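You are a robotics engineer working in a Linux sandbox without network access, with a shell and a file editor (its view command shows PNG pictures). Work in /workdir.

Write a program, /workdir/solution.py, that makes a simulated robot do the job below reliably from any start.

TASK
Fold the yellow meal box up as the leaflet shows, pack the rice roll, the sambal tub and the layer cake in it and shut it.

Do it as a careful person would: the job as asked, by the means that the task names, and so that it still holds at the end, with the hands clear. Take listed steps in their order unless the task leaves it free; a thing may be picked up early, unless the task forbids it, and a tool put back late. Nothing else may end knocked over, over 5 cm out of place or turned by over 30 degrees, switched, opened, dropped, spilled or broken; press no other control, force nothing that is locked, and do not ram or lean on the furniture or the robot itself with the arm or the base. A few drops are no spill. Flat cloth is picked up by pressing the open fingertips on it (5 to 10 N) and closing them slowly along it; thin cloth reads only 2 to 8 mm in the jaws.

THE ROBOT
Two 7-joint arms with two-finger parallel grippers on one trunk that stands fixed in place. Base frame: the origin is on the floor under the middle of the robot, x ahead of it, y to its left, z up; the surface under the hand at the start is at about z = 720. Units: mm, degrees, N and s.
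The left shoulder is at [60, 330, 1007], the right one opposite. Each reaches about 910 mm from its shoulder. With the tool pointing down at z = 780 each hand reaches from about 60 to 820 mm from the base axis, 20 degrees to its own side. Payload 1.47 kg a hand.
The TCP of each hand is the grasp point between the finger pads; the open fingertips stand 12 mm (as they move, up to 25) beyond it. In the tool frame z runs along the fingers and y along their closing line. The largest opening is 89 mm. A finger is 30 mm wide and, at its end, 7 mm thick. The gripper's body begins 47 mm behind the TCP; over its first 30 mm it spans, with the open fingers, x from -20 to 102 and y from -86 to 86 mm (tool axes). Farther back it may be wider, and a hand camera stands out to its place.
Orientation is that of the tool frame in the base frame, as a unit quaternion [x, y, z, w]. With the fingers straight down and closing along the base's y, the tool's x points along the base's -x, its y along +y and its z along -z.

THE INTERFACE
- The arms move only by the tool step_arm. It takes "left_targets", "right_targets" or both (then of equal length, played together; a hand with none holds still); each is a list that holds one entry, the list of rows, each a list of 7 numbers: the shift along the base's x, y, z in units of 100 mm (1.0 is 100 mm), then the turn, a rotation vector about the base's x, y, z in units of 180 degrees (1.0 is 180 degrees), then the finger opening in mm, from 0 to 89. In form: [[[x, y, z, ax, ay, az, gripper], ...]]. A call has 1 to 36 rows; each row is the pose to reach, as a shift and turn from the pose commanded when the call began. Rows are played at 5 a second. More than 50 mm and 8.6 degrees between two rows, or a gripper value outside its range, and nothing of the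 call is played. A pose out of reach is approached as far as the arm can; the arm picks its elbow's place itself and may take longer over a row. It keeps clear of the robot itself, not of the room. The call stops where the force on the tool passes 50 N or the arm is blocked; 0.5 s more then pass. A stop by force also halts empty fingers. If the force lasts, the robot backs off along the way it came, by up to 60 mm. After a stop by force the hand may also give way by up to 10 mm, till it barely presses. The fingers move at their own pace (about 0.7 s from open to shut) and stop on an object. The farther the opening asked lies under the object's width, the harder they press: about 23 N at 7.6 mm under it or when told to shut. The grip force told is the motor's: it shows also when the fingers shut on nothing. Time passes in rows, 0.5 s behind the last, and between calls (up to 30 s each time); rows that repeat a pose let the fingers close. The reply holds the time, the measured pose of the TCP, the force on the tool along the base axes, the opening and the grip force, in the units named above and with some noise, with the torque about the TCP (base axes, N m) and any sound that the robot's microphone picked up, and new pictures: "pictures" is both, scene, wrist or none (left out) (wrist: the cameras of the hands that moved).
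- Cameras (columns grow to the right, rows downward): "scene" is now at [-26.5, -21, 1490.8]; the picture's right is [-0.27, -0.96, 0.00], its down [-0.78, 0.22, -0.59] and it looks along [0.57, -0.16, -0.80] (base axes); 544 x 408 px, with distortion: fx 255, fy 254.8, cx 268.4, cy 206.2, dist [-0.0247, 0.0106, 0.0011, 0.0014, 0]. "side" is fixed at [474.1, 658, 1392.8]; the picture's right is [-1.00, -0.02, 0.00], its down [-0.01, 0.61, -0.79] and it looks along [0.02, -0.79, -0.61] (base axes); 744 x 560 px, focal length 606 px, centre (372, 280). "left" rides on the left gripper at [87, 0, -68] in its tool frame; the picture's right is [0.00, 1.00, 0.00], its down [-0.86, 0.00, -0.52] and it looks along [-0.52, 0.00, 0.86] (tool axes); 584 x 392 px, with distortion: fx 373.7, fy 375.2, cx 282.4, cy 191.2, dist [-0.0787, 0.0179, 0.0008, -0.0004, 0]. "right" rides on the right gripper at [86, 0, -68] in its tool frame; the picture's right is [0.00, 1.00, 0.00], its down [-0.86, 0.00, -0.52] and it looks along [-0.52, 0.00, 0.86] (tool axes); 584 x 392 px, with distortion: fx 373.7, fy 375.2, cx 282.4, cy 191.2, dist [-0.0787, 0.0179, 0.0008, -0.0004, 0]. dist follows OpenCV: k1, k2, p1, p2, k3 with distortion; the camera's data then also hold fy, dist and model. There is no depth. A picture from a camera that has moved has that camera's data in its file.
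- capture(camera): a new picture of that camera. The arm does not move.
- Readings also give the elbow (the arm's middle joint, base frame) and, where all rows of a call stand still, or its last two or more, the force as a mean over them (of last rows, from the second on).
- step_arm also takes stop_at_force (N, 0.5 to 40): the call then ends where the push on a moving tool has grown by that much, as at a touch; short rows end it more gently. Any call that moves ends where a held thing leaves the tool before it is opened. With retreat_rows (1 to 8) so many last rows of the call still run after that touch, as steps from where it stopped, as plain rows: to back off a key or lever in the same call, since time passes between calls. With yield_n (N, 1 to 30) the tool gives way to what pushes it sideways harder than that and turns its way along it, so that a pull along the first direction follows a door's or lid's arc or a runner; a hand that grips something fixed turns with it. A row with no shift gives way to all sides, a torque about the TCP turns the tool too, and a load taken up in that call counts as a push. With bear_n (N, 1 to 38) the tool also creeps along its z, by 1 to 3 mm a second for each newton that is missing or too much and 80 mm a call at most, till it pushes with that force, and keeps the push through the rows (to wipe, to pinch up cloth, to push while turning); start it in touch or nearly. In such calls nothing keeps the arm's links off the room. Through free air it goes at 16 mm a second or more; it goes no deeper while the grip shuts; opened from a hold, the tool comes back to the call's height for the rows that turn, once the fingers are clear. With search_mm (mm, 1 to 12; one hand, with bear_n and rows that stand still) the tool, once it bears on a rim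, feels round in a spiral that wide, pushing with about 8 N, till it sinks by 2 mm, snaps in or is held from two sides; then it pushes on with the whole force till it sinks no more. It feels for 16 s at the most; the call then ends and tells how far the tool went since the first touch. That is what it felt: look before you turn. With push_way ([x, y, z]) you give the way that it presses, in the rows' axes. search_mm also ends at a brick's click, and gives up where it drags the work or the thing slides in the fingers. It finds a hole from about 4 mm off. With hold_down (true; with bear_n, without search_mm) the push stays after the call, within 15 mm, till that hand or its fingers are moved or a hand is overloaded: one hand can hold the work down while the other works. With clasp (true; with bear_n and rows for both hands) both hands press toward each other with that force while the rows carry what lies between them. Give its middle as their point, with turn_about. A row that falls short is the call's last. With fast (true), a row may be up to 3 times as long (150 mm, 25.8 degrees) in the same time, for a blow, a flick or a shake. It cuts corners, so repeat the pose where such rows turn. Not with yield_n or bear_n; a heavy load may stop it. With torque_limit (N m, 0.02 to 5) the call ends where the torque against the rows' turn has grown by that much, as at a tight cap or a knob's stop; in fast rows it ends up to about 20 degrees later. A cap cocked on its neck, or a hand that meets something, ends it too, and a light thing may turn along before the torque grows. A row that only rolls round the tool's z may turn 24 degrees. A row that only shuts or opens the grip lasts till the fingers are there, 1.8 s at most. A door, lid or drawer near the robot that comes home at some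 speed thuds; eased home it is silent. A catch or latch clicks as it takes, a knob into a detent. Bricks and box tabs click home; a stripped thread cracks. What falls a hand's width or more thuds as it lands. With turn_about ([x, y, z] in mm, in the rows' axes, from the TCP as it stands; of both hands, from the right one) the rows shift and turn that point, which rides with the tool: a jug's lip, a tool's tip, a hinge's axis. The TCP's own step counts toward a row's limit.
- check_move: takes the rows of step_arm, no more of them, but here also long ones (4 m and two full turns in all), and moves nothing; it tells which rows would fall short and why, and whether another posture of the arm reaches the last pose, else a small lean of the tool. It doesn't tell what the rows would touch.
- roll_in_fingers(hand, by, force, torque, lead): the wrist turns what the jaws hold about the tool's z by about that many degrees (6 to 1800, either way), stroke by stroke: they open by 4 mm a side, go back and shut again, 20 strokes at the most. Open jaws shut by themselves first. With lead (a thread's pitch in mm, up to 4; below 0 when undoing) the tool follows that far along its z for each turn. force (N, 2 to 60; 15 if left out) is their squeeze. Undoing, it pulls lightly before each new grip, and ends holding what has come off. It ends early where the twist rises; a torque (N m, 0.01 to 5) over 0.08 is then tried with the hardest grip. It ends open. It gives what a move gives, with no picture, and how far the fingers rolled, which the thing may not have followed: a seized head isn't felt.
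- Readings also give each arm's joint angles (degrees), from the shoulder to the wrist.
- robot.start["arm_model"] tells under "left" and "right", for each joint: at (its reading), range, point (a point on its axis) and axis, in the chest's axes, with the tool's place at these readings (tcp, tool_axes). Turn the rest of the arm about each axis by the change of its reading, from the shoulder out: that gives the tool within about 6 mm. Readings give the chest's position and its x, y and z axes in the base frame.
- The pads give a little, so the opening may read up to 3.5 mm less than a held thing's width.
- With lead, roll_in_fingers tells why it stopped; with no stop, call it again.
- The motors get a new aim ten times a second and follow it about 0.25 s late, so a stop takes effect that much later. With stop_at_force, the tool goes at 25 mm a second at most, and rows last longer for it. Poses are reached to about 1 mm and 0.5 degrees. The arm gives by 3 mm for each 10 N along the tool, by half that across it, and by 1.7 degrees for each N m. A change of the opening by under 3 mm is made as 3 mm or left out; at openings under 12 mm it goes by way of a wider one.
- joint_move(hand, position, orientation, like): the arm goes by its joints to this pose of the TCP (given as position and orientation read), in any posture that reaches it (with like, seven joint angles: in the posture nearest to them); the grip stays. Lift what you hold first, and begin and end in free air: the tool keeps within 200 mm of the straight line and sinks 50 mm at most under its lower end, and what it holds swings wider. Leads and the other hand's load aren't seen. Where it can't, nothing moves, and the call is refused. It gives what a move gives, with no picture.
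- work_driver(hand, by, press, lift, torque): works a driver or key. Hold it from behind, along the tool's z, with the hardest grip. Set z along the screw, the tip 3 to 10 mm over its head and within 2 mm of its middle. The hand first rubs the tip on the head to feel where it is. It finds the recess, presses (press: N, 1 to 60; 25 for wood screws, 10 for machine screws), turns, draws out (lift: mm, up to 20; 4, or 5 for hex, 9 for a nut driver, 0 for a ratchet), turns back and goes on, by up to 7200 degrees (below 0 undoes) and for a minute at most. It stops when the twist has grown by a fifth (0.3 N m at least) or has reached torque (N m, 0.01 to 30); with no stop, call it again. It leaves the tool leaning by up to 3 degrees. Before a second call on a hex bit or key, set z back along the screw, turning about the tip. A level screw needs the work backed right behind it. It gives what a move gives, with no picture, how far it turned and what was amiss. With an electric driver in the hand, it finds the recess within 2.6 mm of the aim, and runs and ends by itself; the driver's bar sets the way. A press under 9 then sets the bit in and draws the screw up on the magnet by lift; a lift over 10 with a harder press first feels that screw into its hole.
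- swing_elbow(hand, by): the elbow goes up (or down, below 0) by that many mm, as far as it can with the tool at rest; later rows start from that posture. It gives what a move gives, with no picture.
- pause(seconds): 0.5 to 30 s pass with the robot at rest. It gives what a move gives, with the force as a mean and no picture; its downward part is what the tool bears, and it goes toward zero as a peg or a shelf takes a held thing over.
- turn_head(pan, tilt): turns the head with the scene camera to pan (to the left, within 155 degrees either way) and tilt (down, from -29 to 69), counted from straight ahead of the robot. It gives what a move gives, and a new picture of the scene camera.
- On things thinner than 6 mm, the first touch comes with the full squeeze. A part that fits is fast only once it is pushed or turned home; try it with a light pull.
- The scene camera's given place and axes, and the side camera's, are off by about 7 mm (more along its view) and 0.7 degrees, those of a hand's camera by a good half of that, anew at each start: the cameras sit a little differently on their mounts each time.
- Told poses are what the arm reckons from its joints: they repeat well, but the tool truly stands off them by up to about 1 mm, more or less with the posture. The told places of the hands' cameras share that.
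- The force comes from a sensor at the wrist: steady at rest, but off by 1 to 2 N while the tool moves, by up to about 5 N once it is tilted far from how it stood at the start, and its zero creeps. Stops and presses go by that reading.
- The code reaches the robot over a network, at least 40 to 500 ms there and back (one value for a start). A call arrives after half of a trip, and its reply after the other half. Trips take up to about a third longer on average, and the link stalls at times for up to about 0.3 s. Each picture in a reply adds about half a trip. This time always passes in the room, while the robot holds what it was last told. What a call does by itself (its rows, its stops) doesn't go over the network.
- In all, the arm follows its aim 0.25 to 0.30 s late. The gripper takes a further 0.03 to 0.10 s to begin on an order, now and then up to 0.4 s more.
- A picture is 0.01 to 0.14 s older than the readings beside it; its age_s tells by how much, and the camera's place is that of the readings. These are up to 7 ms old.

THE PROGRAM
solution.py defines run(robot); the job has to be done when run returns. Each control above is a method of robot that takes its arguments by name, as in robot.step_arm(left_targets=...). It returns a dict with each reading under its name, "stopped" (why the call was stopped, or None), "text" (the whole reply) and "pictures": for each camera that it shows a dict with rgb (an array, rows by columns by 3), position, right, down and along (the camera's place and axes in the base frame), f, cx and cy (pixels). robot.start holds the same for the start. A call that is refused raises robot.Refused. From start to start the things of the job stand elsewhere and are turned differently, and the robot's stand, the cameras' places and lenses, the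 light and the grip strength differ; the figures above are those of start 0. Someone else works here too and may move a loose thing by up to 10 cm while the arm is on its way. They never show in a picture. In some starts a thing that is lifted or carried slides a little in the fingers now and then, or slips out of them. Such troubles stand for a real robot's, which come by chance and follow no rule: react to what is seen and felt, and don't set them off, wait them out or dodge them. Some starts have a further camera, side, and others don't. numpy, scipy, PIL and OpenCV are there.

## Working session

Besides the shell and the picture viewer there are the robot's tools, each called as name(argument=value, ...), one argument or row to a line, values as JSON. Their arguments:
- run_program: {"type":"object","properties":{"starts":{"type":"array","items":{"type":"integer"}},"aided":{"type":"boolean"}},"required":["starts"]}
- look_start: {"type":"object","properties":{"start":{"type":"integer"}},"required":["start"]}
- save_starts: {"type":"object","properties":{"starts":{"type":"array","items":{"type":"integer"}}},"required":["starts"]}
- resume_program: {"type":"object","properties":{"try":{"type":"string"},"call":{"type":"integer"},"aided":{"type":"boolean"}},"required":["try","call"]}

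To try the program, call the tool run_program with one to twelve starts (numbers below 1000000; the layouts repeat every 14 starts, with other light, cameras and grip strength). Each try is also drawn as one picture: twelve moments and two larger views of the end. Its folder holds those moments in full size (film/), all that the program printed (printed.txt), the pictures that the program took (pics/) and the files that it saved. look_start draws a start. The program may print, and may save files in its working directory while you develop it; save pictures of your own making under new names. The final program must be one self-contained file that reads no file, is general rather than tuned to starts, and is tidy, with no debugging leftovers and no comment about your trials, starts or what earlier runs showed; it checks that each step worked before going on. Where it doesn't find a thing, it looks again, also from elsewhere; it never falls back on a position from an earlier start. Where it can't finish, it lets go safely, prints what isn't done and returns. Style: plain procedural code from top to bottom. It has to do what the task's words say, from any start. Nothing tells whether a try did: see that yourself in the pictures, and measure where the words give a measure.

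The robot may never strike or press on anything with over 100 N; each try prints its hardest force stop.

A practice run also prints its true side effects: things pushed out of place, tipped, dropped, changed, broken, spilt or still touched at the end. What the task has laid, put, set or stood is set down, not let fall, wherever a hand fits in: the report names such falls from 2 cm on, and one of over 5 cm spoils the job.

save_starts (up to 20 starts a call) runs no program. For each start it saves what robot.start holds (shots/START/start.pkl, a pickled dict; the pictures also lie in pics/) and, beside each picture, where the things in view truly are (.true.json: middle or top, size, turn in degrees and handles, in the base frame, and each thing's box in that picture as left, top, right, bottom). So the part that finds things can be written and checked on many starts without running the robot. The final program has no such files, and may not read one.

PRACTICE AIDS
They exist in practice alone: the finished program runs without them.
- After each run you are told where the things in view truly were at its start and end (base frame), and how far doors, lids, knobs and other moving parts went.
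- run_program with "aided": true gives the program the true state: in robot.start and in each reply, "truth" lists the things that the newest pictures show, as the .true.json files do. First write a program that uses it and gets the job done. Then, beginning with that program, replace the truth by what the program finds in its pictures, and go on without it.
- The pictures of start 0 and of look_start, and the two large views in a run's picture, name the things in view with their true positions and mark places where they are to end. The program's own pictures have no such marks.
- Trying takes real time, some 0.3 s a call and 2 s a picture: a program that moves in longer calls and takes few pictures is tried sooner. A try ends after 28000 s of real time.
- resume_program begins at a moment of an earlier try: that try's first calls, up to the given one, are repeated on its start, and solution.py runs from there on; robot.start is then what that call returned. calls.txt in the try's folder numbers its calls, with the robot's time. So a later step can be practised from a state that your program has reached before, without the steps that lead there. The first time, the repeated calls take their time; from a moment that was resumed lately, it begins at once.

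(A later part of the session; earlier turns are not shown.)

```bash
cd /workdir; cat src/a_motion.py; cat src/b1_box.py
```

```text
"""Fold the meal box, pack the rice roll, the sambal tub and the layer cake in it, and shut it.

Box frame: origin on the table under the middle of the base, X across the sides, Y toward the lid.
A pose is (position, rotation matrix, opening) of a TCP in the base frame. Units: mm, degrees, N, s.
Card springs back to about 0.6 of the angle it was held at, so folds are overbent and then measured.
"""
import re
from contextlib import suppress

import cv2
import numpy as np
from scipy.spatial.transform import Rotation

HANDS = ('left', 'right')
DOWN = np.diag([-1.0, 1.0, -1.0])
UP = np.array([0.0, 0.0, 1.0])
HOVER = 130          # height of the fingertips between jobs and for looking
NARROW = -15         # tool x of the narrow side of the fingers that faces away from the camera
FINGER = 6.5         # thickness of a finger
CARD = 3.0           # thickness of the card
# Give of the joints (rad per N mm) and of the tool (mm per N along and across it, rad per N mm).
JOINT_GIVE = np.array([0.37, 1.05, 2.1, 0.8, 0.5, 4.0, 28.0]) * 1e-6
GIVE_ALONG, GIVE_ACROSS, GIVE_TWIST = 0.27, 0.137, 18e-6

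STATE = {}           # robot, last reply, clicks heard, the hand that holds the box down
AIM = {}             # the pose last commanded to each hand
BOX = {}             # origin, yaw and fold angles of the box as last seen


class Trouble(Exception):
    """A step did not work."""


class Slipped(Trouble):
    """A thing left the fingers."""


# ---------------------------------------------------------------- geometry

def vec(*values):
    return np.array(values, float)


def sin(angle):
    return np.sin(np.radians(angle))


def cos(angle):
    return np.cos(np.radians(angle))


def heading(direction):
    return np.degrees(np.arctan2(direction[1], direction[0]))


def turn(axis, angle):
    return Rotation.from_rotvec(vec(*axis) * np.radians(angle)).as_matrix()


def down(yaw, lean=0):
    """Fingers down, the camera toward -X at yaw 0; the wrist leans toward -Y by lean."""
    return turn((1, 0, 0), lean) @ turn(UP, yaw) @ DOWN


def box_axes():
    return turn(UP, BOX['yaw'])


def finger_reach(opening):
    """How far the fingertips stand beyond the TCP; they ride on 55 mm links."""
    return np.sqrt(55 ** 2 - (opening / 2 - 9) ** 2) - 30.04


def tip_pose(point, rotation, opening=0, x=0, y=0):
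    """The pose that puts the point (x, y) of the fingertips' plane at a point of the box frame."""
    rotation = box_axes() @ rotation
    place = BOX['origin'] + box_axes() @ vec(*point)
    return place - rotation @ vec(x, y, finger_reach(opening)), rotation, opening


# ---------------------------------------------------------------- moving

def note(reply):
    """Keep a reply, and count the clicks heard in it."""
    STATE['reply'] = reply
    for line in reply['text'].splitlines():
        if 'heard' in line:
            STATE['clicks'] += line.count('click')
    return reply


def reading(hand, name):
    return np.array(STATE['reply'][f'{hand}_{name}'], float)


def measured(hand):
    return reading(hand, 'position'), Rotation.from_quat(reading(hand, 'orientation')).as_matrix()


def tip_height(hand):
    position, rotation = measured(hand)
    return (position + rotation[:, 2] * finger_reach(reading(hand, 'grip_width')))[2] - BOX['origin'][2]


def pause(seconds):
    note(STATE['robot'].pause(seconds=seconds))


def line(start, end, mm=40, rows=1):
    """The poses on the straight way between two poses, so many mm apart at most."""
    spin = Rotation.from_matrix(end[1] @ start[1].T).as_rotvec()
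    shift = end[0] - start[0]
    rows = int(np.ceil(max(rows, np.linalg.norm(shift) / mm, np.degrees(np.linalg.norm(spin)) / 8)))
    return [(start[0] + shift * t, Rotation.from_rotvec(spin * t).as_matrix() @ start[1], end[2])
            for t in np.arange(1, rows + 1) / rows]


def polyline(hand, way, mm):
    return [pose for start, end in zip([AIM[hand], *way], way) for pose in line(start, end, mm)]


def padded(paths):
    count = max(map(len, paths.values()))
    return {hand: path + path[-1:] * (count - len(path)) for hand, path in paths.items()}


def row(hand, pose):
    spin = Rotation.from_matrix(pose[1] @ AIM[hand][1].T).as_rotvec()
    return [float(value) for value in (*(pose[0] - AIM[hand][0]) / 100, *spin / np.pi, pose[2])]


def play(paths, **options):
    """Play lists of poses for one or both hands; tells whether a touch that was asked for ended it."""
    while paths := {hand: path for hand, path in paths.items() if path}:
        paths = padded(paths)
        targets = {f'{hand}_targets': [[row(hand, pose) for pose in path[:36]]] for hand, path in paths.items()}
        reply = note(STATE['robot'].step_arm(**targets, **options))
        AIM.update({hand: path[:36][-1] for hand, path in paths.items()})
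        why = reply['stopped'] or ('a pose is out of reach' if 'out of reach' in reply['text'] else '')
        if not why:
            paths = {hand: path[36:] for hand, path in paths.items()}
            continue
        # A stop leaves the hands commanded to where they are, so a pressing hand has eased off.
        wanted = dict(AIM)
        for hand in HANDS if reply['stopped'] else paths:
            AIM[hand] = (*measured(hand), AIM[hand][2])
        if 'held thing left' not in why:
            if 'stop_at_force' in options and reply['stopped']:
                return True
            raise Trouble(why)
        if STATE['carrying']:
            raise Slipped('it slipped out of the fingers')
        done = int(re.search(r'row (\d+)', why)[1]) - 1
        rest = {hand: paths[hand][done:] if hand in paths else [wanted[hand]] for hand in HANDS}
        back = padded({hand: line(AIM[hand], path[0], rows=4) for hand, path in rest.items()})
        paths = {hand: back[hand] + rest[hand][1:] for hand in HANDS}
    return False


def go(hand, *way, mm=40, **options):
    return play({hand: polyline(hand, way, mm)}, **options)


def go_both(left, right, mm=40):
    play({'left': polyline('left', left, mm), 'right': polyline('right', right, mm)})


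def raised(pose, by):
    return pose[0] + UP * by, pose[1], pose[2]


def grip(hand, opening):
    go(hand, (*AIM[hand][:2], opening))


def lean_and_yaw(hand, rotation):
    """Split a rotation into its lean from straight down and a yaw within the wrist's range."""
    axis = np.cross(-UP, rotation[:, 2])
    size = np.linalg.norm(axis)
    lean = axis / max(size, 1e-9) * np.arctan2(size, -rotation[2, 2])
    lowest = -45 if hand == 'left' else -5
    yaw = heading(-Rotation.from_rotvec(-lean).apply(rotation[:, 0]))
    return lean, (yaw - lowest) % 360 + lowest


def swing(hand, start, end):
    """Like line, but the wrist goes the way round that its range allows."""
    (lean0, yaw0), (lean1, yaw1) = lean_and_yaw(hand, start[1]), lean_and_yaw(hand, end[1])
    side = 1 if hand == 'left' else -1
    wound = 180 + heading(start[0] - (60, 330 * side, 0)) + side * reading(hand, 'joint angles')[6]
    yaw0 += 360 * round((wound - yaw0) / 360)
    angle = abs(yaw1 - yaw0) + np.degrees(np.linalg.norm(lean1 - lean0))
    rows = int(np.ceil(max(1, np.linalg.norm(end[0] - start[0]) / 45, angle / 8)))
    return [(start[0] + (end[0] - start[0]) * t,
             Rotation.from_rotvec(lean0 + (lean1 - lean0) * t).as_matrix() @ down(yaw0 + (yaw1 - yaw0) * t),
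             end[2]) for t in np.arange(1, rows + 1) / rows]


def keep_elbow_up(hand):
    """Swing an elbow that has drifted outward back up, away from the room's wall."""
    joints = reading(hand, 'joint angles')
    if abs(joints[1]) > 15 and abs(joints[2]) > 15:
        with suppress(STATE['robot'].Refused):
            note(STATE['robot'].swing_elbow(hand=hand, by=150))


def unwind(hand):
    """Turn back a shoulder that has wound itself half round, where it would soon meet its end stop."""
    joints, (position, rotation, _) = reading(hand, 'joint angles'), AIM[hand]
    if abs(joints[2]) > 90 and abs(joints[1]) > 10:
        like = vec((joints[0] + joints[2] + 180) % 360 - 180, -joints[1], 0, joints[3], 0, 60, joints[6])
        with suppress(STATE['robot'].Refused):
            note(STATE['robot'].joint_move(hand=hand, position=position.tolist(), like=like.tolist(),
                                           orientation=Rotation.from_matrix(rotation).as_quat().tolist()))


def travel(height=115, **goals):
    """Take hands to poses: up to a TCP height over the table, across and down."""
    level = BOX['origin'][2] + height
    paths = {}
    for hand, goal in goals.items():
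        start, end = (raised(pose, max(0, level - pose[0][2])) for pose in (AIM[hand], goal))
        across = swing(hand, start, end)
        wait = int(abs(goal[2] - start[2]) / 20 + 3) - len(across) if abs(goal[2] - start[2]) > 10 else 0
        paths[hand] = line(AIM[hand], start) + across + [end] * wait + line(end, goal)
    play(paths)
    for hand in goals:
        keep_elbow_up(hand)


def take_places(left, right):
    """Take both hands to poses in the air. They part first, and turn only while they are well apart."""
    middle = (left[0][1] + right[0][1]) / 2

    def apart(pose, side):
        position, rotation, opening = pose
        return position + vec(0, side * max(0, 165 - side * (position[1] - middle)), 0), rotation, opening

    lift_hands()
    go_both([apart(AIM['left'], 1)], [apart(AIM['right'], -1)])
    travel(left=apart(left, 1), right=apart(right, -1))
    for hand in HANDS:
        unwind(hand)
    go_both([left] * 2, [right] * 2)


def hover(x, y, yaw, opening=89, height=HOVER):
    return tip_pose((x, y, height), down(yaw), opening)


def jacobian(hand):
    """How the TCP shifts and turns for each joint's turn, in the arm's present posture."""
    model = STATE['robot'].start['arm_model'][hand]
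    rotation, shift, joints = np.eye(3), np.zeros(3), []
    for zero, point, axis, angle in zip(model['at'], model['point'], model['axis'], reading(hand, 'joint angles')):
        point, axis = rotation @ point + shift, rotation @ axis
        joints.append((point, axis))
        step = turn(axis, angle - zero)
        rotation, shift = step @ rotation, step @ (shift - point) + point
    tcp = rotation @ model['tcp'] + shift
    return np.array([[*np.cross(axis, tcp - point), *axis] for point, axis in joints]).T


def pushing(hand, pose, force, x=0, y=0):
    """The aim that ends at pose while the fingertips' point (x, y) pushes with a force in the box frame."""
    position, rotation, opening = pose
    load, along, arm = -box_axes() @ vec(*force), rotation[:, 2], jacobian(hand)
    torque = np.cross(rotation @ vec(x, y, finger_reach(opening)), load)
    give = arm @ (JOINT_GIVE * (arm.T @ np.r_[load, torque]))
    give += np.r_[GIVE_ACROSS * load + (GIVE_ALONG - GIVE_ACROSS) * along * (along @ load), GIVE_TWIST * torque]
    return position - give[:3], Rotation.from_rotvec(-give[3:]).as_matrix() @ rotation, opening


def holding(sideways=(0, 0, 0)):
    """The aim of the hand that holds the box down, while it also pushes sideways."""
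    hand, pose, force, corner = STATE['holder']
    return pushing(hand, pose, vec(*sideways) - UP * force, *corner)


def press(hand, point, yaw, force, lean=0):
    """Press the shut fingers on a point of the box and keep them there."""
    rotation = down(yaw, lean)
    corner = vec(-15, -5) * np.sign(np.round(rotation[2, :2], 2))
    pose = tip_pose(point, rotation, 0, *corner)
    travel(height=HOVER + 20, **{hand: raised(pose, 8)})
    STATE['holder'] = hand, pose, force, corner
    go(hand, holding(), holding(), mm=5)
    if reading(hand, 'ft_force')[2] < force / 2:
        raise Trouble('the holding hand feels no box under it')


def lift_hands():
    """Take both hands straight up, well over the box, easing off a press first."""
    level = max(BOX['origin'][2] + HOVER + 20, np.concatenate(panel_outlines(belief()))[:, 2].max() + 65)
    if STATE['holder']:
        hand, pose = STATE['holder'][:2]
        STATE['holder'] = None
        go(hand, raised(pose, 10), mm=8)
    go_both(*([raised(AIM[hand], max(0, level - AIM[hand][0][2]))] for hand in HANDS))


# ---------------------------------------------------------------- the box as a model

def blank_panels():
    """The convex panels of the flat blank, parents first: parent, way out from the crease, and outline."""
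    def mirrored(*half):
        return [*half, *((-x, y) for x, y in half[::-1])]

    shapes = {
        'base': (None, (0, 1), mirrored((91.5, -76.5), (91.5, 76.5))),
        'front wall': ('base', (0, -1), mirrored((92.3, -76.5), (92.3, -134.6))),
        'wall top': ('front wall', (0, -1), mirrored((88.8, -134.6), (88.8, -141.5))),
        'inner wall': ('wall top', (0, -1), mirrored((88.8, -141.5), (86, -196.8))),
        'back wall': ('base', (0, 1), mirrored((92.3, 76.5), (92.3, 135))),
        'lid': ('back wall', (0, 1), mirrored((87.5, 135), (87.5, 277.7))),
        'lid flap': ('lid', (0, 1), mirrored((82.5, 277.7), (70.7, 328))),
    }
    wing = vec((87.5, 141), (103.5, 147.2), (116, 160.1), (126.8, 176.2), (137, 196.5), (137, 252.2), (87.5, 271.8))
    ear = vec((95.3, 0), (95.3, 59.2), (137.5, 59.2), (147.5, 39.5), (147.5, 0))
    for side, x in (('left', -1), ('right', 1)):
        shapes[f'{side} lid wing'] = 'lid', (x, 0), wing * (x, 1)
        shapes[f'{side} side'] = 'base', (x, 0), vec((91.5, -73.3), (149.5, -73.3), (149.5, 75), (91.5, 75)) * (x, 1)
        for end, y, crease in (('front', -1, -73.3), ('back', 1, 75)):
            shapes[f'{side} {end} ear'] = f'{side} side', (0, y), ear * (x, y) + (0, crease)
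    panels = {}
    for name, (parent, outward, outline) in shapes.items():
        outline, outward = np.array(outline, float), vec(*outward)
        reach = outline @ outward
        middle = outline[reach == reach.max()].mean(0)
        normals = (np.roll(outline, -1, 0) - outline)[:, ::-1] * (1, -1)
        normals *= np.sign(normals[0] @ (outline[0] - outline.mean(0))) / np.linalg.norm(normals, axis=1)[:, None]
        panels[name] = dict(parent=parent, outward=vec(*outward, 0), length=np.ptp(reach), outline=outline,
                            hinge=vec(*(middle - outward * np.ptp(reach)), CARD / 2),
                            normals=normals, limits=(normals * outline).sum(1))
    return panels


def within(panel, points):
    return (points @ panel['normals'].T <= panel['limits']).all(-1)


def rim_points():
    """Points all round each panel: its number, the place, the way out, and whether the card is cut there."""
    rim = []
    for number, panel in enumerate(PANELS.values()):
        for start, end, normal in zip(panel['outline'], np.roll(panel['outline'], -1, 0), panel['normals']):
            count = max(1, int(np.linalg.norm(end - start) / 4))
            for point in start + np.outer(np.arange(0.5, count) / count, end - start):
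                cut = not any(within(other, point + normal) for other in PANELS.values())
                on_tab = point[1] < -196 and 30 < abs(point[0]) < 70
                if not on_tab:
                    rim.append((number, (*point, CARD / 2), (*normal, 0), cut))
    return dict(zip(('panel', 'point', 'outward', 'cut'), map(np.array, zip(*rim))))


PANELS = blank_panels()
RIM = rim_points()
PLACE = {'x': 10, 'y': 10, 'yaw': 4}
MOUNT = {(camera, axis): 0.0 for camera in (*HANDS, 'scene') for axis in range(6)}
MOUNT_PLAY = {(hand, axis): 4 if axis < 3 else 0.4 for hand in HANDS for axis in range(6)}


def belief():
    """What is known of the box and of how the cameras sit, as one set of numbers to be fitted."""
    return {'x': BOX['origin'][0], 'y': BOX['origin'][1], 'yaw': BOX['yaw'], **BOX['angles'], **MOUNT}


def panel_frames(guess):
    """Rotations and shifts that take each panel from the flat blank to the base frame."""
    frames = {None: (turn(UP, guess['yaw']), vec(guess['x'], guess['y'], BOX['origin'][2]))}
    for name, panel in PANELS.items():
        rotation, shift = frames[panel['parent']]
        folded = rotation @ turn((panel['outward'][1], -panel['outward'][0], 0), guess[name])
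        frames[name] = folded, shift + (rotation - folded) @ panel['hinge']
    return [np.array([frames[name][part] for name in PANELS]) for part in (0, 1)]


def panel_outlines(guess):
    return [np.c_[panel['outline'], np.full(len(panel['outline']), CARD / 2)] @ rotation.T + shift
            for panel, rotation, shift in zip(PANELS.values(), *panel_frames(guess))]


# ---------------------------------------------------------------- seeing

def square(size):
    return np.ones((size, size), np.uint8)


def view_of(camera, picture):
    """A picture freed of distortion, with how yellow it is and where black fingers hide things."""
    lens = np.array([[picture['f'], 0, picture['cx']], [0, picture.get('fy', picture['f']), picture['cy']], [0, 0, 1]])
    rgb = cv2.undistort(np.asarray(picture['rgb'], np.float32), lens, vec(*picture.get('dist', (0, 0, 0, 0))))
    rgb = cv2.GaussianBlur(rgb, (0, 0), 0.6)
    warm, blue = rgb[..., :2].min(-1), rgb[..., 2]
    yellow = warm - blue > 0.3 * (warm + blue) + 8
    black = cv2.morphologyEx(np.uint8(~yellow & (rgb.max(-1) < 62)), cv2.MORPH_OPEN, square(9))
    return dict(camera=camera, lens=lens, rgb=rgb, position=vec(*picture['position']),
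                axes=np.array([picture[name] for name in ('right', 'down', 'along')], float),
                yellowness=warm - blue, yellow=yellow, black=black > 0)


def take(camera):
    return view_of(camera, STATE['robot'].capture(camera=camera)['pictures'][camera])


def eye_of(view, guess):
    """The camera's place, and the matrix that takes directions to pixels."""
    mount = vec(*(guess[view['camera'], axis] for axis in range(6)))
    return view['position'] + mount[:3] @ view['axes'], view['lens'] @ turn(mount[3:], 1) @ view['axes']


def project(eye, points):
    seen = (points - eye[0]) @ eye[1].T
    return seen[..., :2] / np.maximum(seen[..., 2:], 20)


def rays(eye, pixels):
    return np.c_[pixels, np.ones(len(pixels))] @ np.linalg.inv(eye[1]).T


def on_level(view, pixels, height):
    eye = eye_of(view, MOUNT)
    ways = rays(eye, pixels)
    return eye[0] + ways * (BOX['origin'][2] + height - eye[0][2]) / ways[:, 2:]


def sample(image, pixels):
    pixels = np.float32(pixels)
    return cv2.remap(np.float32(image), pixels[..., 0], pixels[..., 1], cv2.INTER_LINEAR, None, cv2.BORDER_REPLICATE)


def covered(eye, polygons, shape, scale):
    """The pixels that convex polygons cover in a picture made smaller by a scale."""
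    mask = np.zeros(shape, np.uint8)
    for polygon in polygons:
        cv2.fillConvexPoly(mask, np.int32(((project(eye, polygon) + 0.5) / scale - 0.5) * 8), 1, shift=3)
    return mask > 0


def climb(merit, guess, steps, halvings):
    """Change the numbers named in steps as long as the merit grows, by ever smaller steps."""
    best = merit(guess)
    for share in 0.5 ** np.arange(halvings):
        for _ in range(12):
            trials = [{**guess, key: guess[key] + by * steps[key]} for key in steps for by in (-share, share)]
            merits = list(map(merit, trials))
            if max(merits) <= best:
                break
            best, guess = max(merits), trials[np.argmax(merits)]
    return guess


def area_merit(views, scale):
    """A function that tells how well a guess covers the yellow in the pictures, and nothing else."""
    weights = [cv2.resize(np.where(view['yellow'], 1.0, -0.6 * ~view['black']), None, fx=1 / scale, fy=1 / scale,
                          interpolation=cv2.INTER_AREA) for view in views]

    def merit(guess):
        outlines = panel_outlines(guess)
        return sum(weight[covered(eye_of(view, guess), outlines, weight.shape, scale)].sum()
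                   for view, weight in zip(views, weights)) * scale ** 2

    return merit


def rim_places(eye, frames):
    """The rim points on the faces that the camera sees, and the panels' normals there."""
    rotations, shifts = (part[RIM['panel']] for part in frames)
    points, normals = np.einsum('nij,nj->ni', rotations, RIM['point']) + shifts, rotations[:, :, 2]
    return points + normals * np.sign(((eye[0] - points) * normals).sum(1))[:, None] * CARD / 2, normals


def panel_depths(eye, frames, pixels):
    """For each panel, how far from the camera the pixels' rays meet it."""
    depths = []
    for panel, rotation, shift in zip(PANELS.values(), *frames):
        start, ways = (eye[0] - shift) @ rotation, rays(eye, pixels) @ rotation
        depth = (CARD * (start[2] > CARD / 2) - start[2]) / (ways[:, 2] + 1e-12)
        depths.append(np.where((depth > 0) & within(panel, start[:2] + ways[:, :2] * depth[:, None]), depth, np.inf))
    return np.array(depths)


def find_edges(view, guess, reach, left_out=()):
    """Where the yellow ends near the rim points that should show as edges.

    Gives the points' numbers, their pixels, their way out in the picture, how many pixels farther out
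    the edge lies, and whether there is one.
    """
    eye, frames = eye_of(view, guess), panel_frames(guess)
    points, normals = rim_places(eye, frames)
    outward = np.einsum('nij,nj->ni', frames[0][RIM['panel']], RIM['outward'])
    pixels = project(eye, points)
    ways = (project(eye, points + np.cross(normals, outward)) - pixels)[:, ::-1] * (1, -1)
    ways *= np.sign(((project(eye, points + outward) - pixels) * ways).sum(1))[:, None]
    ways /= np.linalg.norm(ways, axis=1)[:, None] + 1e-9
    sight = (eye[0] - points) / np.linalg.norm(eye[0] - points, axis=1)[:, None]
    inner, outer = (panel_depths(eye, frames, pixels + ways * by) for by in (-3, 4))
    own = inner[RIM['panel'], np.arange(len(points))]
    # An edge shows against the room, or against other panels where its dark cut faces the camera.
    shows = np.isinf(outer.min(0)) | RIM['cut'] & ((sight * outward).sum(1) > 0.4)
    shows &= abs((sight * normals).sum(1)) > 0.22
    shows &= np.isfinite(own) & (own <= inner.min(0)) & (outer.min(0) > own - 6)
    shows &= ((pixels > 6) & (pixels < vec(*view['yellow'].shape[::-1]) - 7)).all(1)
    shows &= sample(view['black'], (pixels - ways * 4)[:, None])[:, 0] == 0
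    shows &= ~np.isin(RIM['panel'], [list(PANELS).index(name) for name in left_out])
    numbers, offsets = np.flatnonzero(shows), np.arange(-reach - 1.5, reach + 1.6, 0.5)
    profile, yellow = (sample(view[image], pixels[:, None] + ways[:, None] * offsets[:, None])[shows]
                       for image in ('yellowness', 'yellow'))
    drop, each = profile[:, :-4] - profile[:, 4:], np.arange(len(numbers))
    at = np.argmax(drop[:, 1:-1] * (1 - 0.5 * (offsets[3:-3] / reach) ** 2), 1) + 1
    before, peak, after = (drop[each, at + by] for by in (-1, 0, 1))
    fine = np.clip((before - after) / np.minimum(before + after - 2 * peak, -1e-6) / 4, -0.5, 0.5)
    found = (peak > 0.22 * profile[each, at] + 4) & (profile[each, at] > 25)
    found |= yellow[each, at - 1] - yellow[each, at + 5] > 0.5
    return numbers, pixels[shows], ways[shows], offsets[at + 2] + fine, found


def edge_count(views, guess, slack, left_out=()):
    """How many rim points have an edge where the guess puts them, and how many should."""
    edges = [find_edges(view, guess, slack + 2, left_out) for view in views]
    met = [found & (abs(off) < slack) for *_, off, found in edges]
    return sum(map(np.sum, met)), sum(map(len, met))


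def fit_edges(views, guess, spreads, left_out=()):
    """Change the numbers named in spreads, by about so much at most, till the rim lies on the edges."""
    def misses(trial):
        frames, gaps = panel_frames(trial), []
        for view, (numbers, pixels, ways, off, found) in zip(views, edges):
            eye = eye_of(view, trial)
            shifts = project(eye, rim_places(eye, frames)[0][numbers]) - pixels
            gaps.append(((shifts * ways).sum(1) - off)[found])
        return np.concatenate(gaps)

    first, prior = guess, 2 / vec(*spreads.values()) ** 2
    for reach in (12, 8, 5, 3, 3):
        edges = [find_edges(view, guess, reach, left_out) for view in views]
        miss = misses(guess)
        slopes = np.array([(misses({**guess, key: guess[key] + 0.01}) - miss) / 0.01 for key in spreads])
        drift, step = vec(*(guess[key] - first[key] for key in spreads)), np.zeros(len(spreads))
        for _ in range(6):
            weighted = slopes / (1 + ((miss + step @ slopes) * 4 / reach) ** 2)
            step = -np.linalg.solve(weighted @ slopes.T + np.diag(prior), weighted @ miss + prior * drift)
        guess = {**guess, **{key: guess[key] + change for key, change in zip(spreads, step)}}
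    return guess
```

```bash
cd /workdir; cat src/b2_look.py src/b3_food.py src/d_aid.py; cat dev/x0.py; cat mk.sh; ls runs | tail -30; ls start0/pics; ls pics | head -50
```

```text
def believe(guess):
    """Keep a fitted guess; tells how far the box is from where it was thought to be."""
    shift = np.hypot(guess['x'] - BOX['origin'][0], guess['y'] - BOX['origin'][1])
    shift += 2 * abs((guess['yaw'] - BOX['yaw'] + 180) % 360 - 180)
    BOX.update(origin=vec(guess['x'], guess['y'], BOX['origin'][2]), yaw=(guess['yaw'] + 180) % 360 - 180,
               angles={name: guess[name] for name in PANELS})
    return shift


def blobs(mask, least):
    """The pixels of each connected patch of a mask, largest first."""
    _, labels, stats, _ = cv2.connectedComponentsWithStats(np.uint8(mask))
    return [np.argwhere(labels == label)[:, ::-1] for label in np.argsort(-stats[:, 4])
            if label and stats[label, 4] >= least]


def box_from_afar(view):
    """The box's rough place in a picture that shows most of it, or None."""
    yaws = BOX['yaw'] + np.arange(-30, 31, 15) if STATE['calibrated'] else range(-180, 180, 15)
    for pixels in blobs(view['yellow'], 800)[:2]:
        merit, middle = area_merit([view], 2), on_level(view, pixels, CARD).mean(0)
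        guesses = []
        for yaw in yaws:
            guess = {**belief(), 'x': 0, 'y': 0, 'yaw': yaw}
            x, y, _ = middle - np.concatenate(panel_outlines(guess)).mean(0)
            guesses.append({**guess, 'x': x, 'y': y})
        best = max((climb(merit, guess, {'x': 24, 'y': 24, 'yaw': 8}, 4) for guess in sorted(guesses, key=merit)[-8:]),
                   key=merit)
        cover = covered(eye_of(view, best), panel_outlines(best), view['yellow'].shape, 1)
        if cover[pixels[:, 1], pixels[:, 0]].mean() > 0.88 and view['yellow'][cover].mean() > 0.6:
            return best
    return None


def find_box():
    """Find the box with the head camera; if it does not show, take the hands aside and turn the head."""
    guess = box_from_afar(take('scene'))
    for pan, tilt in ((0, 55), (-25, 50), (25, 50)):
        if guess is None:
            take_places(*((vec(560, y, BOX['origin'][2] + 280), down(180), 89) for y in (400, -310)))
            note(STATE['robot'].turn_head(pan=pan, tilt=tilt))
            guess = box_from_afar(take('scene'))
    if guess is None:
        raise Trouble('the box is nowhere to be seen')
    believe(guess)


def fit_box(views, guess, moved):
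    """Fit the box's place, sweep each moved panel through its range, then fit all of that together."""
    area = area_merit(views, 4)
    unsure = [name for name in PANELS if {name, PANELS[name]['parent']} & set(moved)]
    spreads = PLACE if STATE['calibrated'] else {**PLACE, **MOUNT_PLAY}
    guess = fit_edges(views, guess, spreads, unsure)
    for index, name in enumerate(moved):
        def merit(trial):
            met, due = edge_count(views, trial, 2.5, list(moved)[index + 1:])
            return met - 0.4 * (due - met) + area(trial) / 150 - abs(trial[name] - moved[name]) / 20

        guess = max(({**guess, name: angle} for angle in np.arange(-72.0, 170, 3)), key=merit)
    return fit_edges(views, guess, {**spreads, **dict.fromkeys(moved, 3)})


def locate(views, moved):
    """The box as the pictures show it: near where it was, or else wherever the yellow has gone."""
    def support(trial):
        met, due = edge_count(views, trial, 3)
        return met / max(due, 50)

    guess = {**belief(), **moved}
    best = fit_box(views, guess, moved)
    if support(best) < 0.85:
        area = area_merit(views, 4)
        starts = [{**guess, 'x': guess['x'] + x, 'y': guess['y'] + y, 'yaw': guess['yaw'] + yaw}
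                  for x in (-70, 0, 70) for y in (-70, 0, 70) for yaw in (-20, 0, 20)]
        rough = max((climb(area, start, {'x': 24, 'y': 24, 'yaw': 8}, 5) for start in sorted(starts, key=area)[-5:]),
                    key=area)
        best = max(best, fit_box(views, rough, moved), key=support)
    if support(best) < 0.5:
        raise Trouble('the box does not look as it should')
    return best


def look(*hands, moved=None):
    """See the box from the hands. moved names panels that were folded, with the angles to be expected."""
    return believe(locate([take(hand) for hand in hands], moved or {}))


def solid(*layers):
    """The corners of a solid that is given as rectangles: half length, half width, height."""
    return vec(*((x * length, y * width, z) for length, width, z in layers for x in (-1, 1) for y in (-1, 1)))


# For each food: its size, how far the jaws close under its width, how high over its foot the fingertips take it,
# its place in the box, the shape of the part that has its colour, and how well a patch has to match that.
FOODS = {
    'rice roll': dict(length=90, width=39, squeeze=5, height=4, place=(-32, 0), match=0.78,
                      shape=solid((35, 12, 1), (35, 19.5, 8), (45, 10, 8), (45, 10, 21), (35, 19.5, 21), (35, 11, 29))),
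    'sambal tub': dict(length=47, width=47, squeeze=4, height=12, place=(33, 38), match=0.87,
                       shape=vec(*((19.7 * cos(angle), 19.7 * sin(angle), 28) for angle in range(0, 360, 15)))),
    'layer cake': dict(length=60, width=36, squeeze=4, height=6, place=(33, -24), match=0.72,
                       shape=solid((30, 18, 25), (30, 18, 28))),
}
SEEN = {}            # where each food was last seen: the middle of its foot, and its yaw


def food_patches(view):
    """For each food, the patches of pixels that have its colour: green leaf, red lid, pink icing.

    Glare pales the foods and the steel tray mirrors them, so each colour is sought at several strengths.
    """
    def opened(mask, size):
        return cv2.morphologyEx(np.uint8(mask), cv2.MORPH_OPEN, square(size))

    def patches(masks):
        return [pixels for mask in masks for pixels in blobs(mask, 200)[:5]]

    red, green, blue = view['rgb'].transpose(2, 0, 1)
    tone = (blue - green) / np.maximum(red - green, 1)
    reds = [(red > green * (1 + more) + 30 * more + 3) & (tone > -0.3) for more in (0.38, 0.16, 0.07)]
    greenish = (green > 1.02 * red) & (cv2.dilate(np.uint8(reds[0]), square(7)) == 0)
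    greens = [greenish & (2 * green - red - blue > more * (2 * green + 6)) for more in (0.24, 0.11)]
    return {'rice roll': patches(cv2.morphologyEx(opened(mask, 3), cv2.MORPH_CLOSE, square(19)) for mask in greens),
            'sambal tub': [pixels for pixels in patches(opened(mask, 3) for mask in reds)
                           if np.median(tone[pixels[:, 1], pixels[:, 0]]) < 0.05],
            'layer cake': patches(opened(mask & (tone > 0.04), 7) for mask in reds)}


def fit_food(view, pixels, shape):
    """Lay a shape over a patch of pixels; gives how well they match, its place and its yaw."""
    def merit(guess):
        points = shape @ turn(UP, guess['yaw']).T + (guess['x'], guess['y'], foot)
        outline = cv2.convexHull(np.float32(project(eye, points)))
        common = cv2.intersectConvexConvex(outline, patch)[0]
        return common / (cv2.contourArea(outline) + cv2.contourArea(patch) - common)

    eye, foot = eye_of(view, MOUNT), BOX['origin'][2] + CARD
    patch = cv2.convexHull(np.float32(np.concatenate([pixels - 0.4, pixels + 0.4])))
    x, y, _ = on_level(view, patch[:, 0], CARD + shape[:, 2].mean()).mean(0)
    rough = max(({'x': x, 'y': y, 'yaw': yaw} for yaw in range(0, 180, 15)), key=merit)
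    best = climb(merit, rough, {'x': 4, 'y': 4, 'yaw': 6}, 5)
    return merit(best), vec(best['x'], best['y'], foot), best['yaw']


def foods_in(view):
    """The foods that a picture shows on the table or in the box; they are also kept in SEEN."""
    found = {}
    for name, patches in food_patches(view).items():
        fits = [fit_food(view, pixels, FOODS[name]['shape']) for pixels in patches]
        fits = [fit for fit in fits if fit[0] > FOODS[name]['match'] and 280 < fit[1][0] < 820 and abs(fit[1][1]) < 780]
        if fits:
            found[name] = max(fits, key=lambda fit: fit[0])[1:]
    SEEN.update(found)
    return found

# ---- development aid: tracing
import copy, pickle, sys, time
TRUTH={}; DATA=[]; CUR=['']; CALLS=[0]; MINF=[None]
AB={'left side':'Ls','right side':'Rs','left front ear':'Lfe','right front ear':'Rfe','left back ear':'Lbe','right back ear':'Rbe','front wall':'F','wall top':'T','inner wall':'I','back wall':'B','lid':'Lid','left lid wing':'Lw','right lid wing':'Rw','lid flap':'Fl'}
def upd(r):
    CALLS[0]+=1; t=r.get('truth') or []
    for x in (t['things'] if isinstance(t,dict) else t): TRUTH[x['name'].replace('yellow meal box','').strip() or 'box']=x
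def tru():
    if 'box' not in TRUTH: return ''
    b=TRUTH['box']; d=box_axes().T@(vec(*b['centre'])-BOX['origin'])
    return ' '.join(f"{v}={TRUTH[k]['now']:.0f}" for k,v in AB.items() if k in TRUTH and abs(TRUTH[k]['now'])>.5)+f" box={np.round(d).astype(int).tolist()},{b['yaw']-BOX['yaw']:.1f},{b['tilt']}"
_note=note
def note(reply):
    _note(reply); upd(reply); f=sys._getframe(1); names=[]
    while f and f.f_code.co_name!='run':
        if f.f_code.co_name not in ('play','go','go_both','traced','note'): names.append(f.f_code.co_name)
        f=f.f_back
    s=f"{CALLS[0]} {reply['time_s']:.0f}s {'<'.join(names[:2])}"
    for h in HANDS:
        p,R=measured(h); p=box_axes().T@(p+R[:,2]*finger_reach(reading(h,'grip_width'))-BOX['origin'])
        s+=f" {h[0]}{np.round(p).astype(int).tolist()}F{np.round(box_axes().T@reading(h,'ft_force')).astype(int).tolist()}g{reading(h,'grip_width'):.0f}/{reading(h,'grip_force'):.0f}".replace(', ',',')
    ex=' '.join(l for l in reply['text'].splitlines() if 'heard' in l or 'reach' in l)+' '+(reply['stopped'] or '')[:90]
    open('trace.txt','a').write(s+' '+tru()+' '+ex+'\n')
    open('q.txt','a').write(f"{CALLS[0]} "+' '.join(str(reply[h+k]) for h in HANDS for k in ('_joint angles','_elbow'))+'\n')
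    return reply
def _wrap(what,fn):
    def traced(*a):
        CUR[0]=what; open('trace.txt','a').write('== '+what+'\n')
        try: return fn(*a)
        finally:
            open('log.txt','a').write(f"{CALLS[0]} {what[-18:]}: {tru()}\n"); pickle.dump((dict(AIM),copy.deepcopy(BOX),MOUNT,SEEN,{k:v for k,v in STATE.items() if k not in ('robot','reply')}),open(f'state{CALLS[0]}.pkl','wb'))
    return traced
STEPS=tuple((s[0],_wrap(s[0],s[1]),*s[2:]) for s in STEPS)
def take(camera):
    r=STATE['robot'].capture(camera=camera); upd(r); p=dict(r['pictures'][camera]); p['camera']=camera; DATA.append(0)
    pickle.dump(dict(pic=p,truth=copy.deepcopy(TRUTH),box=copy.deepcopy(BOX),mount=dict(MOUNT),step=CUR[0],tool=measured(camera) if camera in HANDS else None,n=CALLS[0]),open(f'v{len(DATA):03d}.pkl','wb'))
    return view_of(camera,p)
_locate=locate
def locate(views,moved):
    t=time.process_time(); s=f"v{len(DATA)} {CUR[0][-14:]}"
    try:
        g=_locate(views,moved); met,due=edge_count(views,g,3); s+=f" sup{100*met//max(due,1)}/{due} sh{np.hypot(g['x']-BOX['origin'][0],g['y']-BOX['origin'][1]):.0f}"
        if 'box' in TRUTH:
            b=TRUTH['box']; d=turn(UP,-b['yaw'])@vec(g['x']-b['centre'][0],g['y']-b['centre'][1],0); s+=f" e{d[0]:.1f},{d[1]:.1f},{g['yaw']-b['yaw']:.1f}"
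        s+=''.join(f" {AB[n]}={g[n]:.0f}"+(f"({TRUTH[n]['now']:.0f})" if n in TRUTH else '') for n in moved); return g
    except Trouble: s+=' LOST'; raise
    finally: open('looks.txt','a').write(s+f" {time.process_time()-t:.1f}s\n")
_run=run
def run(robot):
    upd(robot.start); CALLS[0]=0; _run(robot)

def restore(robot,path):
    upd(robot.start); CALLS[0]=0
    a,b,m,s,st=pickle.load(open('/workdir/runs/'+path,'rb')); AIM.update(a); BOX.update(b); MOUNT.update(m); SEEN.update(s); STATE.update(st,robot=robot,reply=robot.start); STATE.setdefault('locked',BOX['angles']['inner wall']>80)
def steps(a,b):
    for step in STEPS[a:b]:
        if not attempt(*step): print('FAILED',step[0]); return
#!/bin/sh
# mk.sh aid|final [extra.py]
cd /workdir
B="src/a_motion.py src/b1_box.py src/b2_look.py src/b3_food.py src/c_steps.py"
case $1 in
aid) cat $B src/d_aid.py $2 > solution.py;;
final) cat $B > solution.py;;
esac
python3 -c "import ast;ast.parse(open('solution.py').read())"
070_start56
071_start56
072_start56
073_start56
074_start56
075_start56
076_start56
077_start8
078_start13
079_start13
080_start13
081_start100
081_start101
081_start102
081_start103
081_start104
081_start105
081_start106
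082_start101
083_start101
084_start101
085_start101
086_start101
087_start107
087_start108
087_start109
087_start110
087_start111
087_start112
087_start113
000_left.json
000_left.png
000_right.json
000_right.png
000_scene.json
000_scene.png
000_side.json
000_side.png
all_scene.png
blank.png
lay.png
leaf.png
leaf2.png
m.png
rect015.png
rect018.png
rect024.png
```

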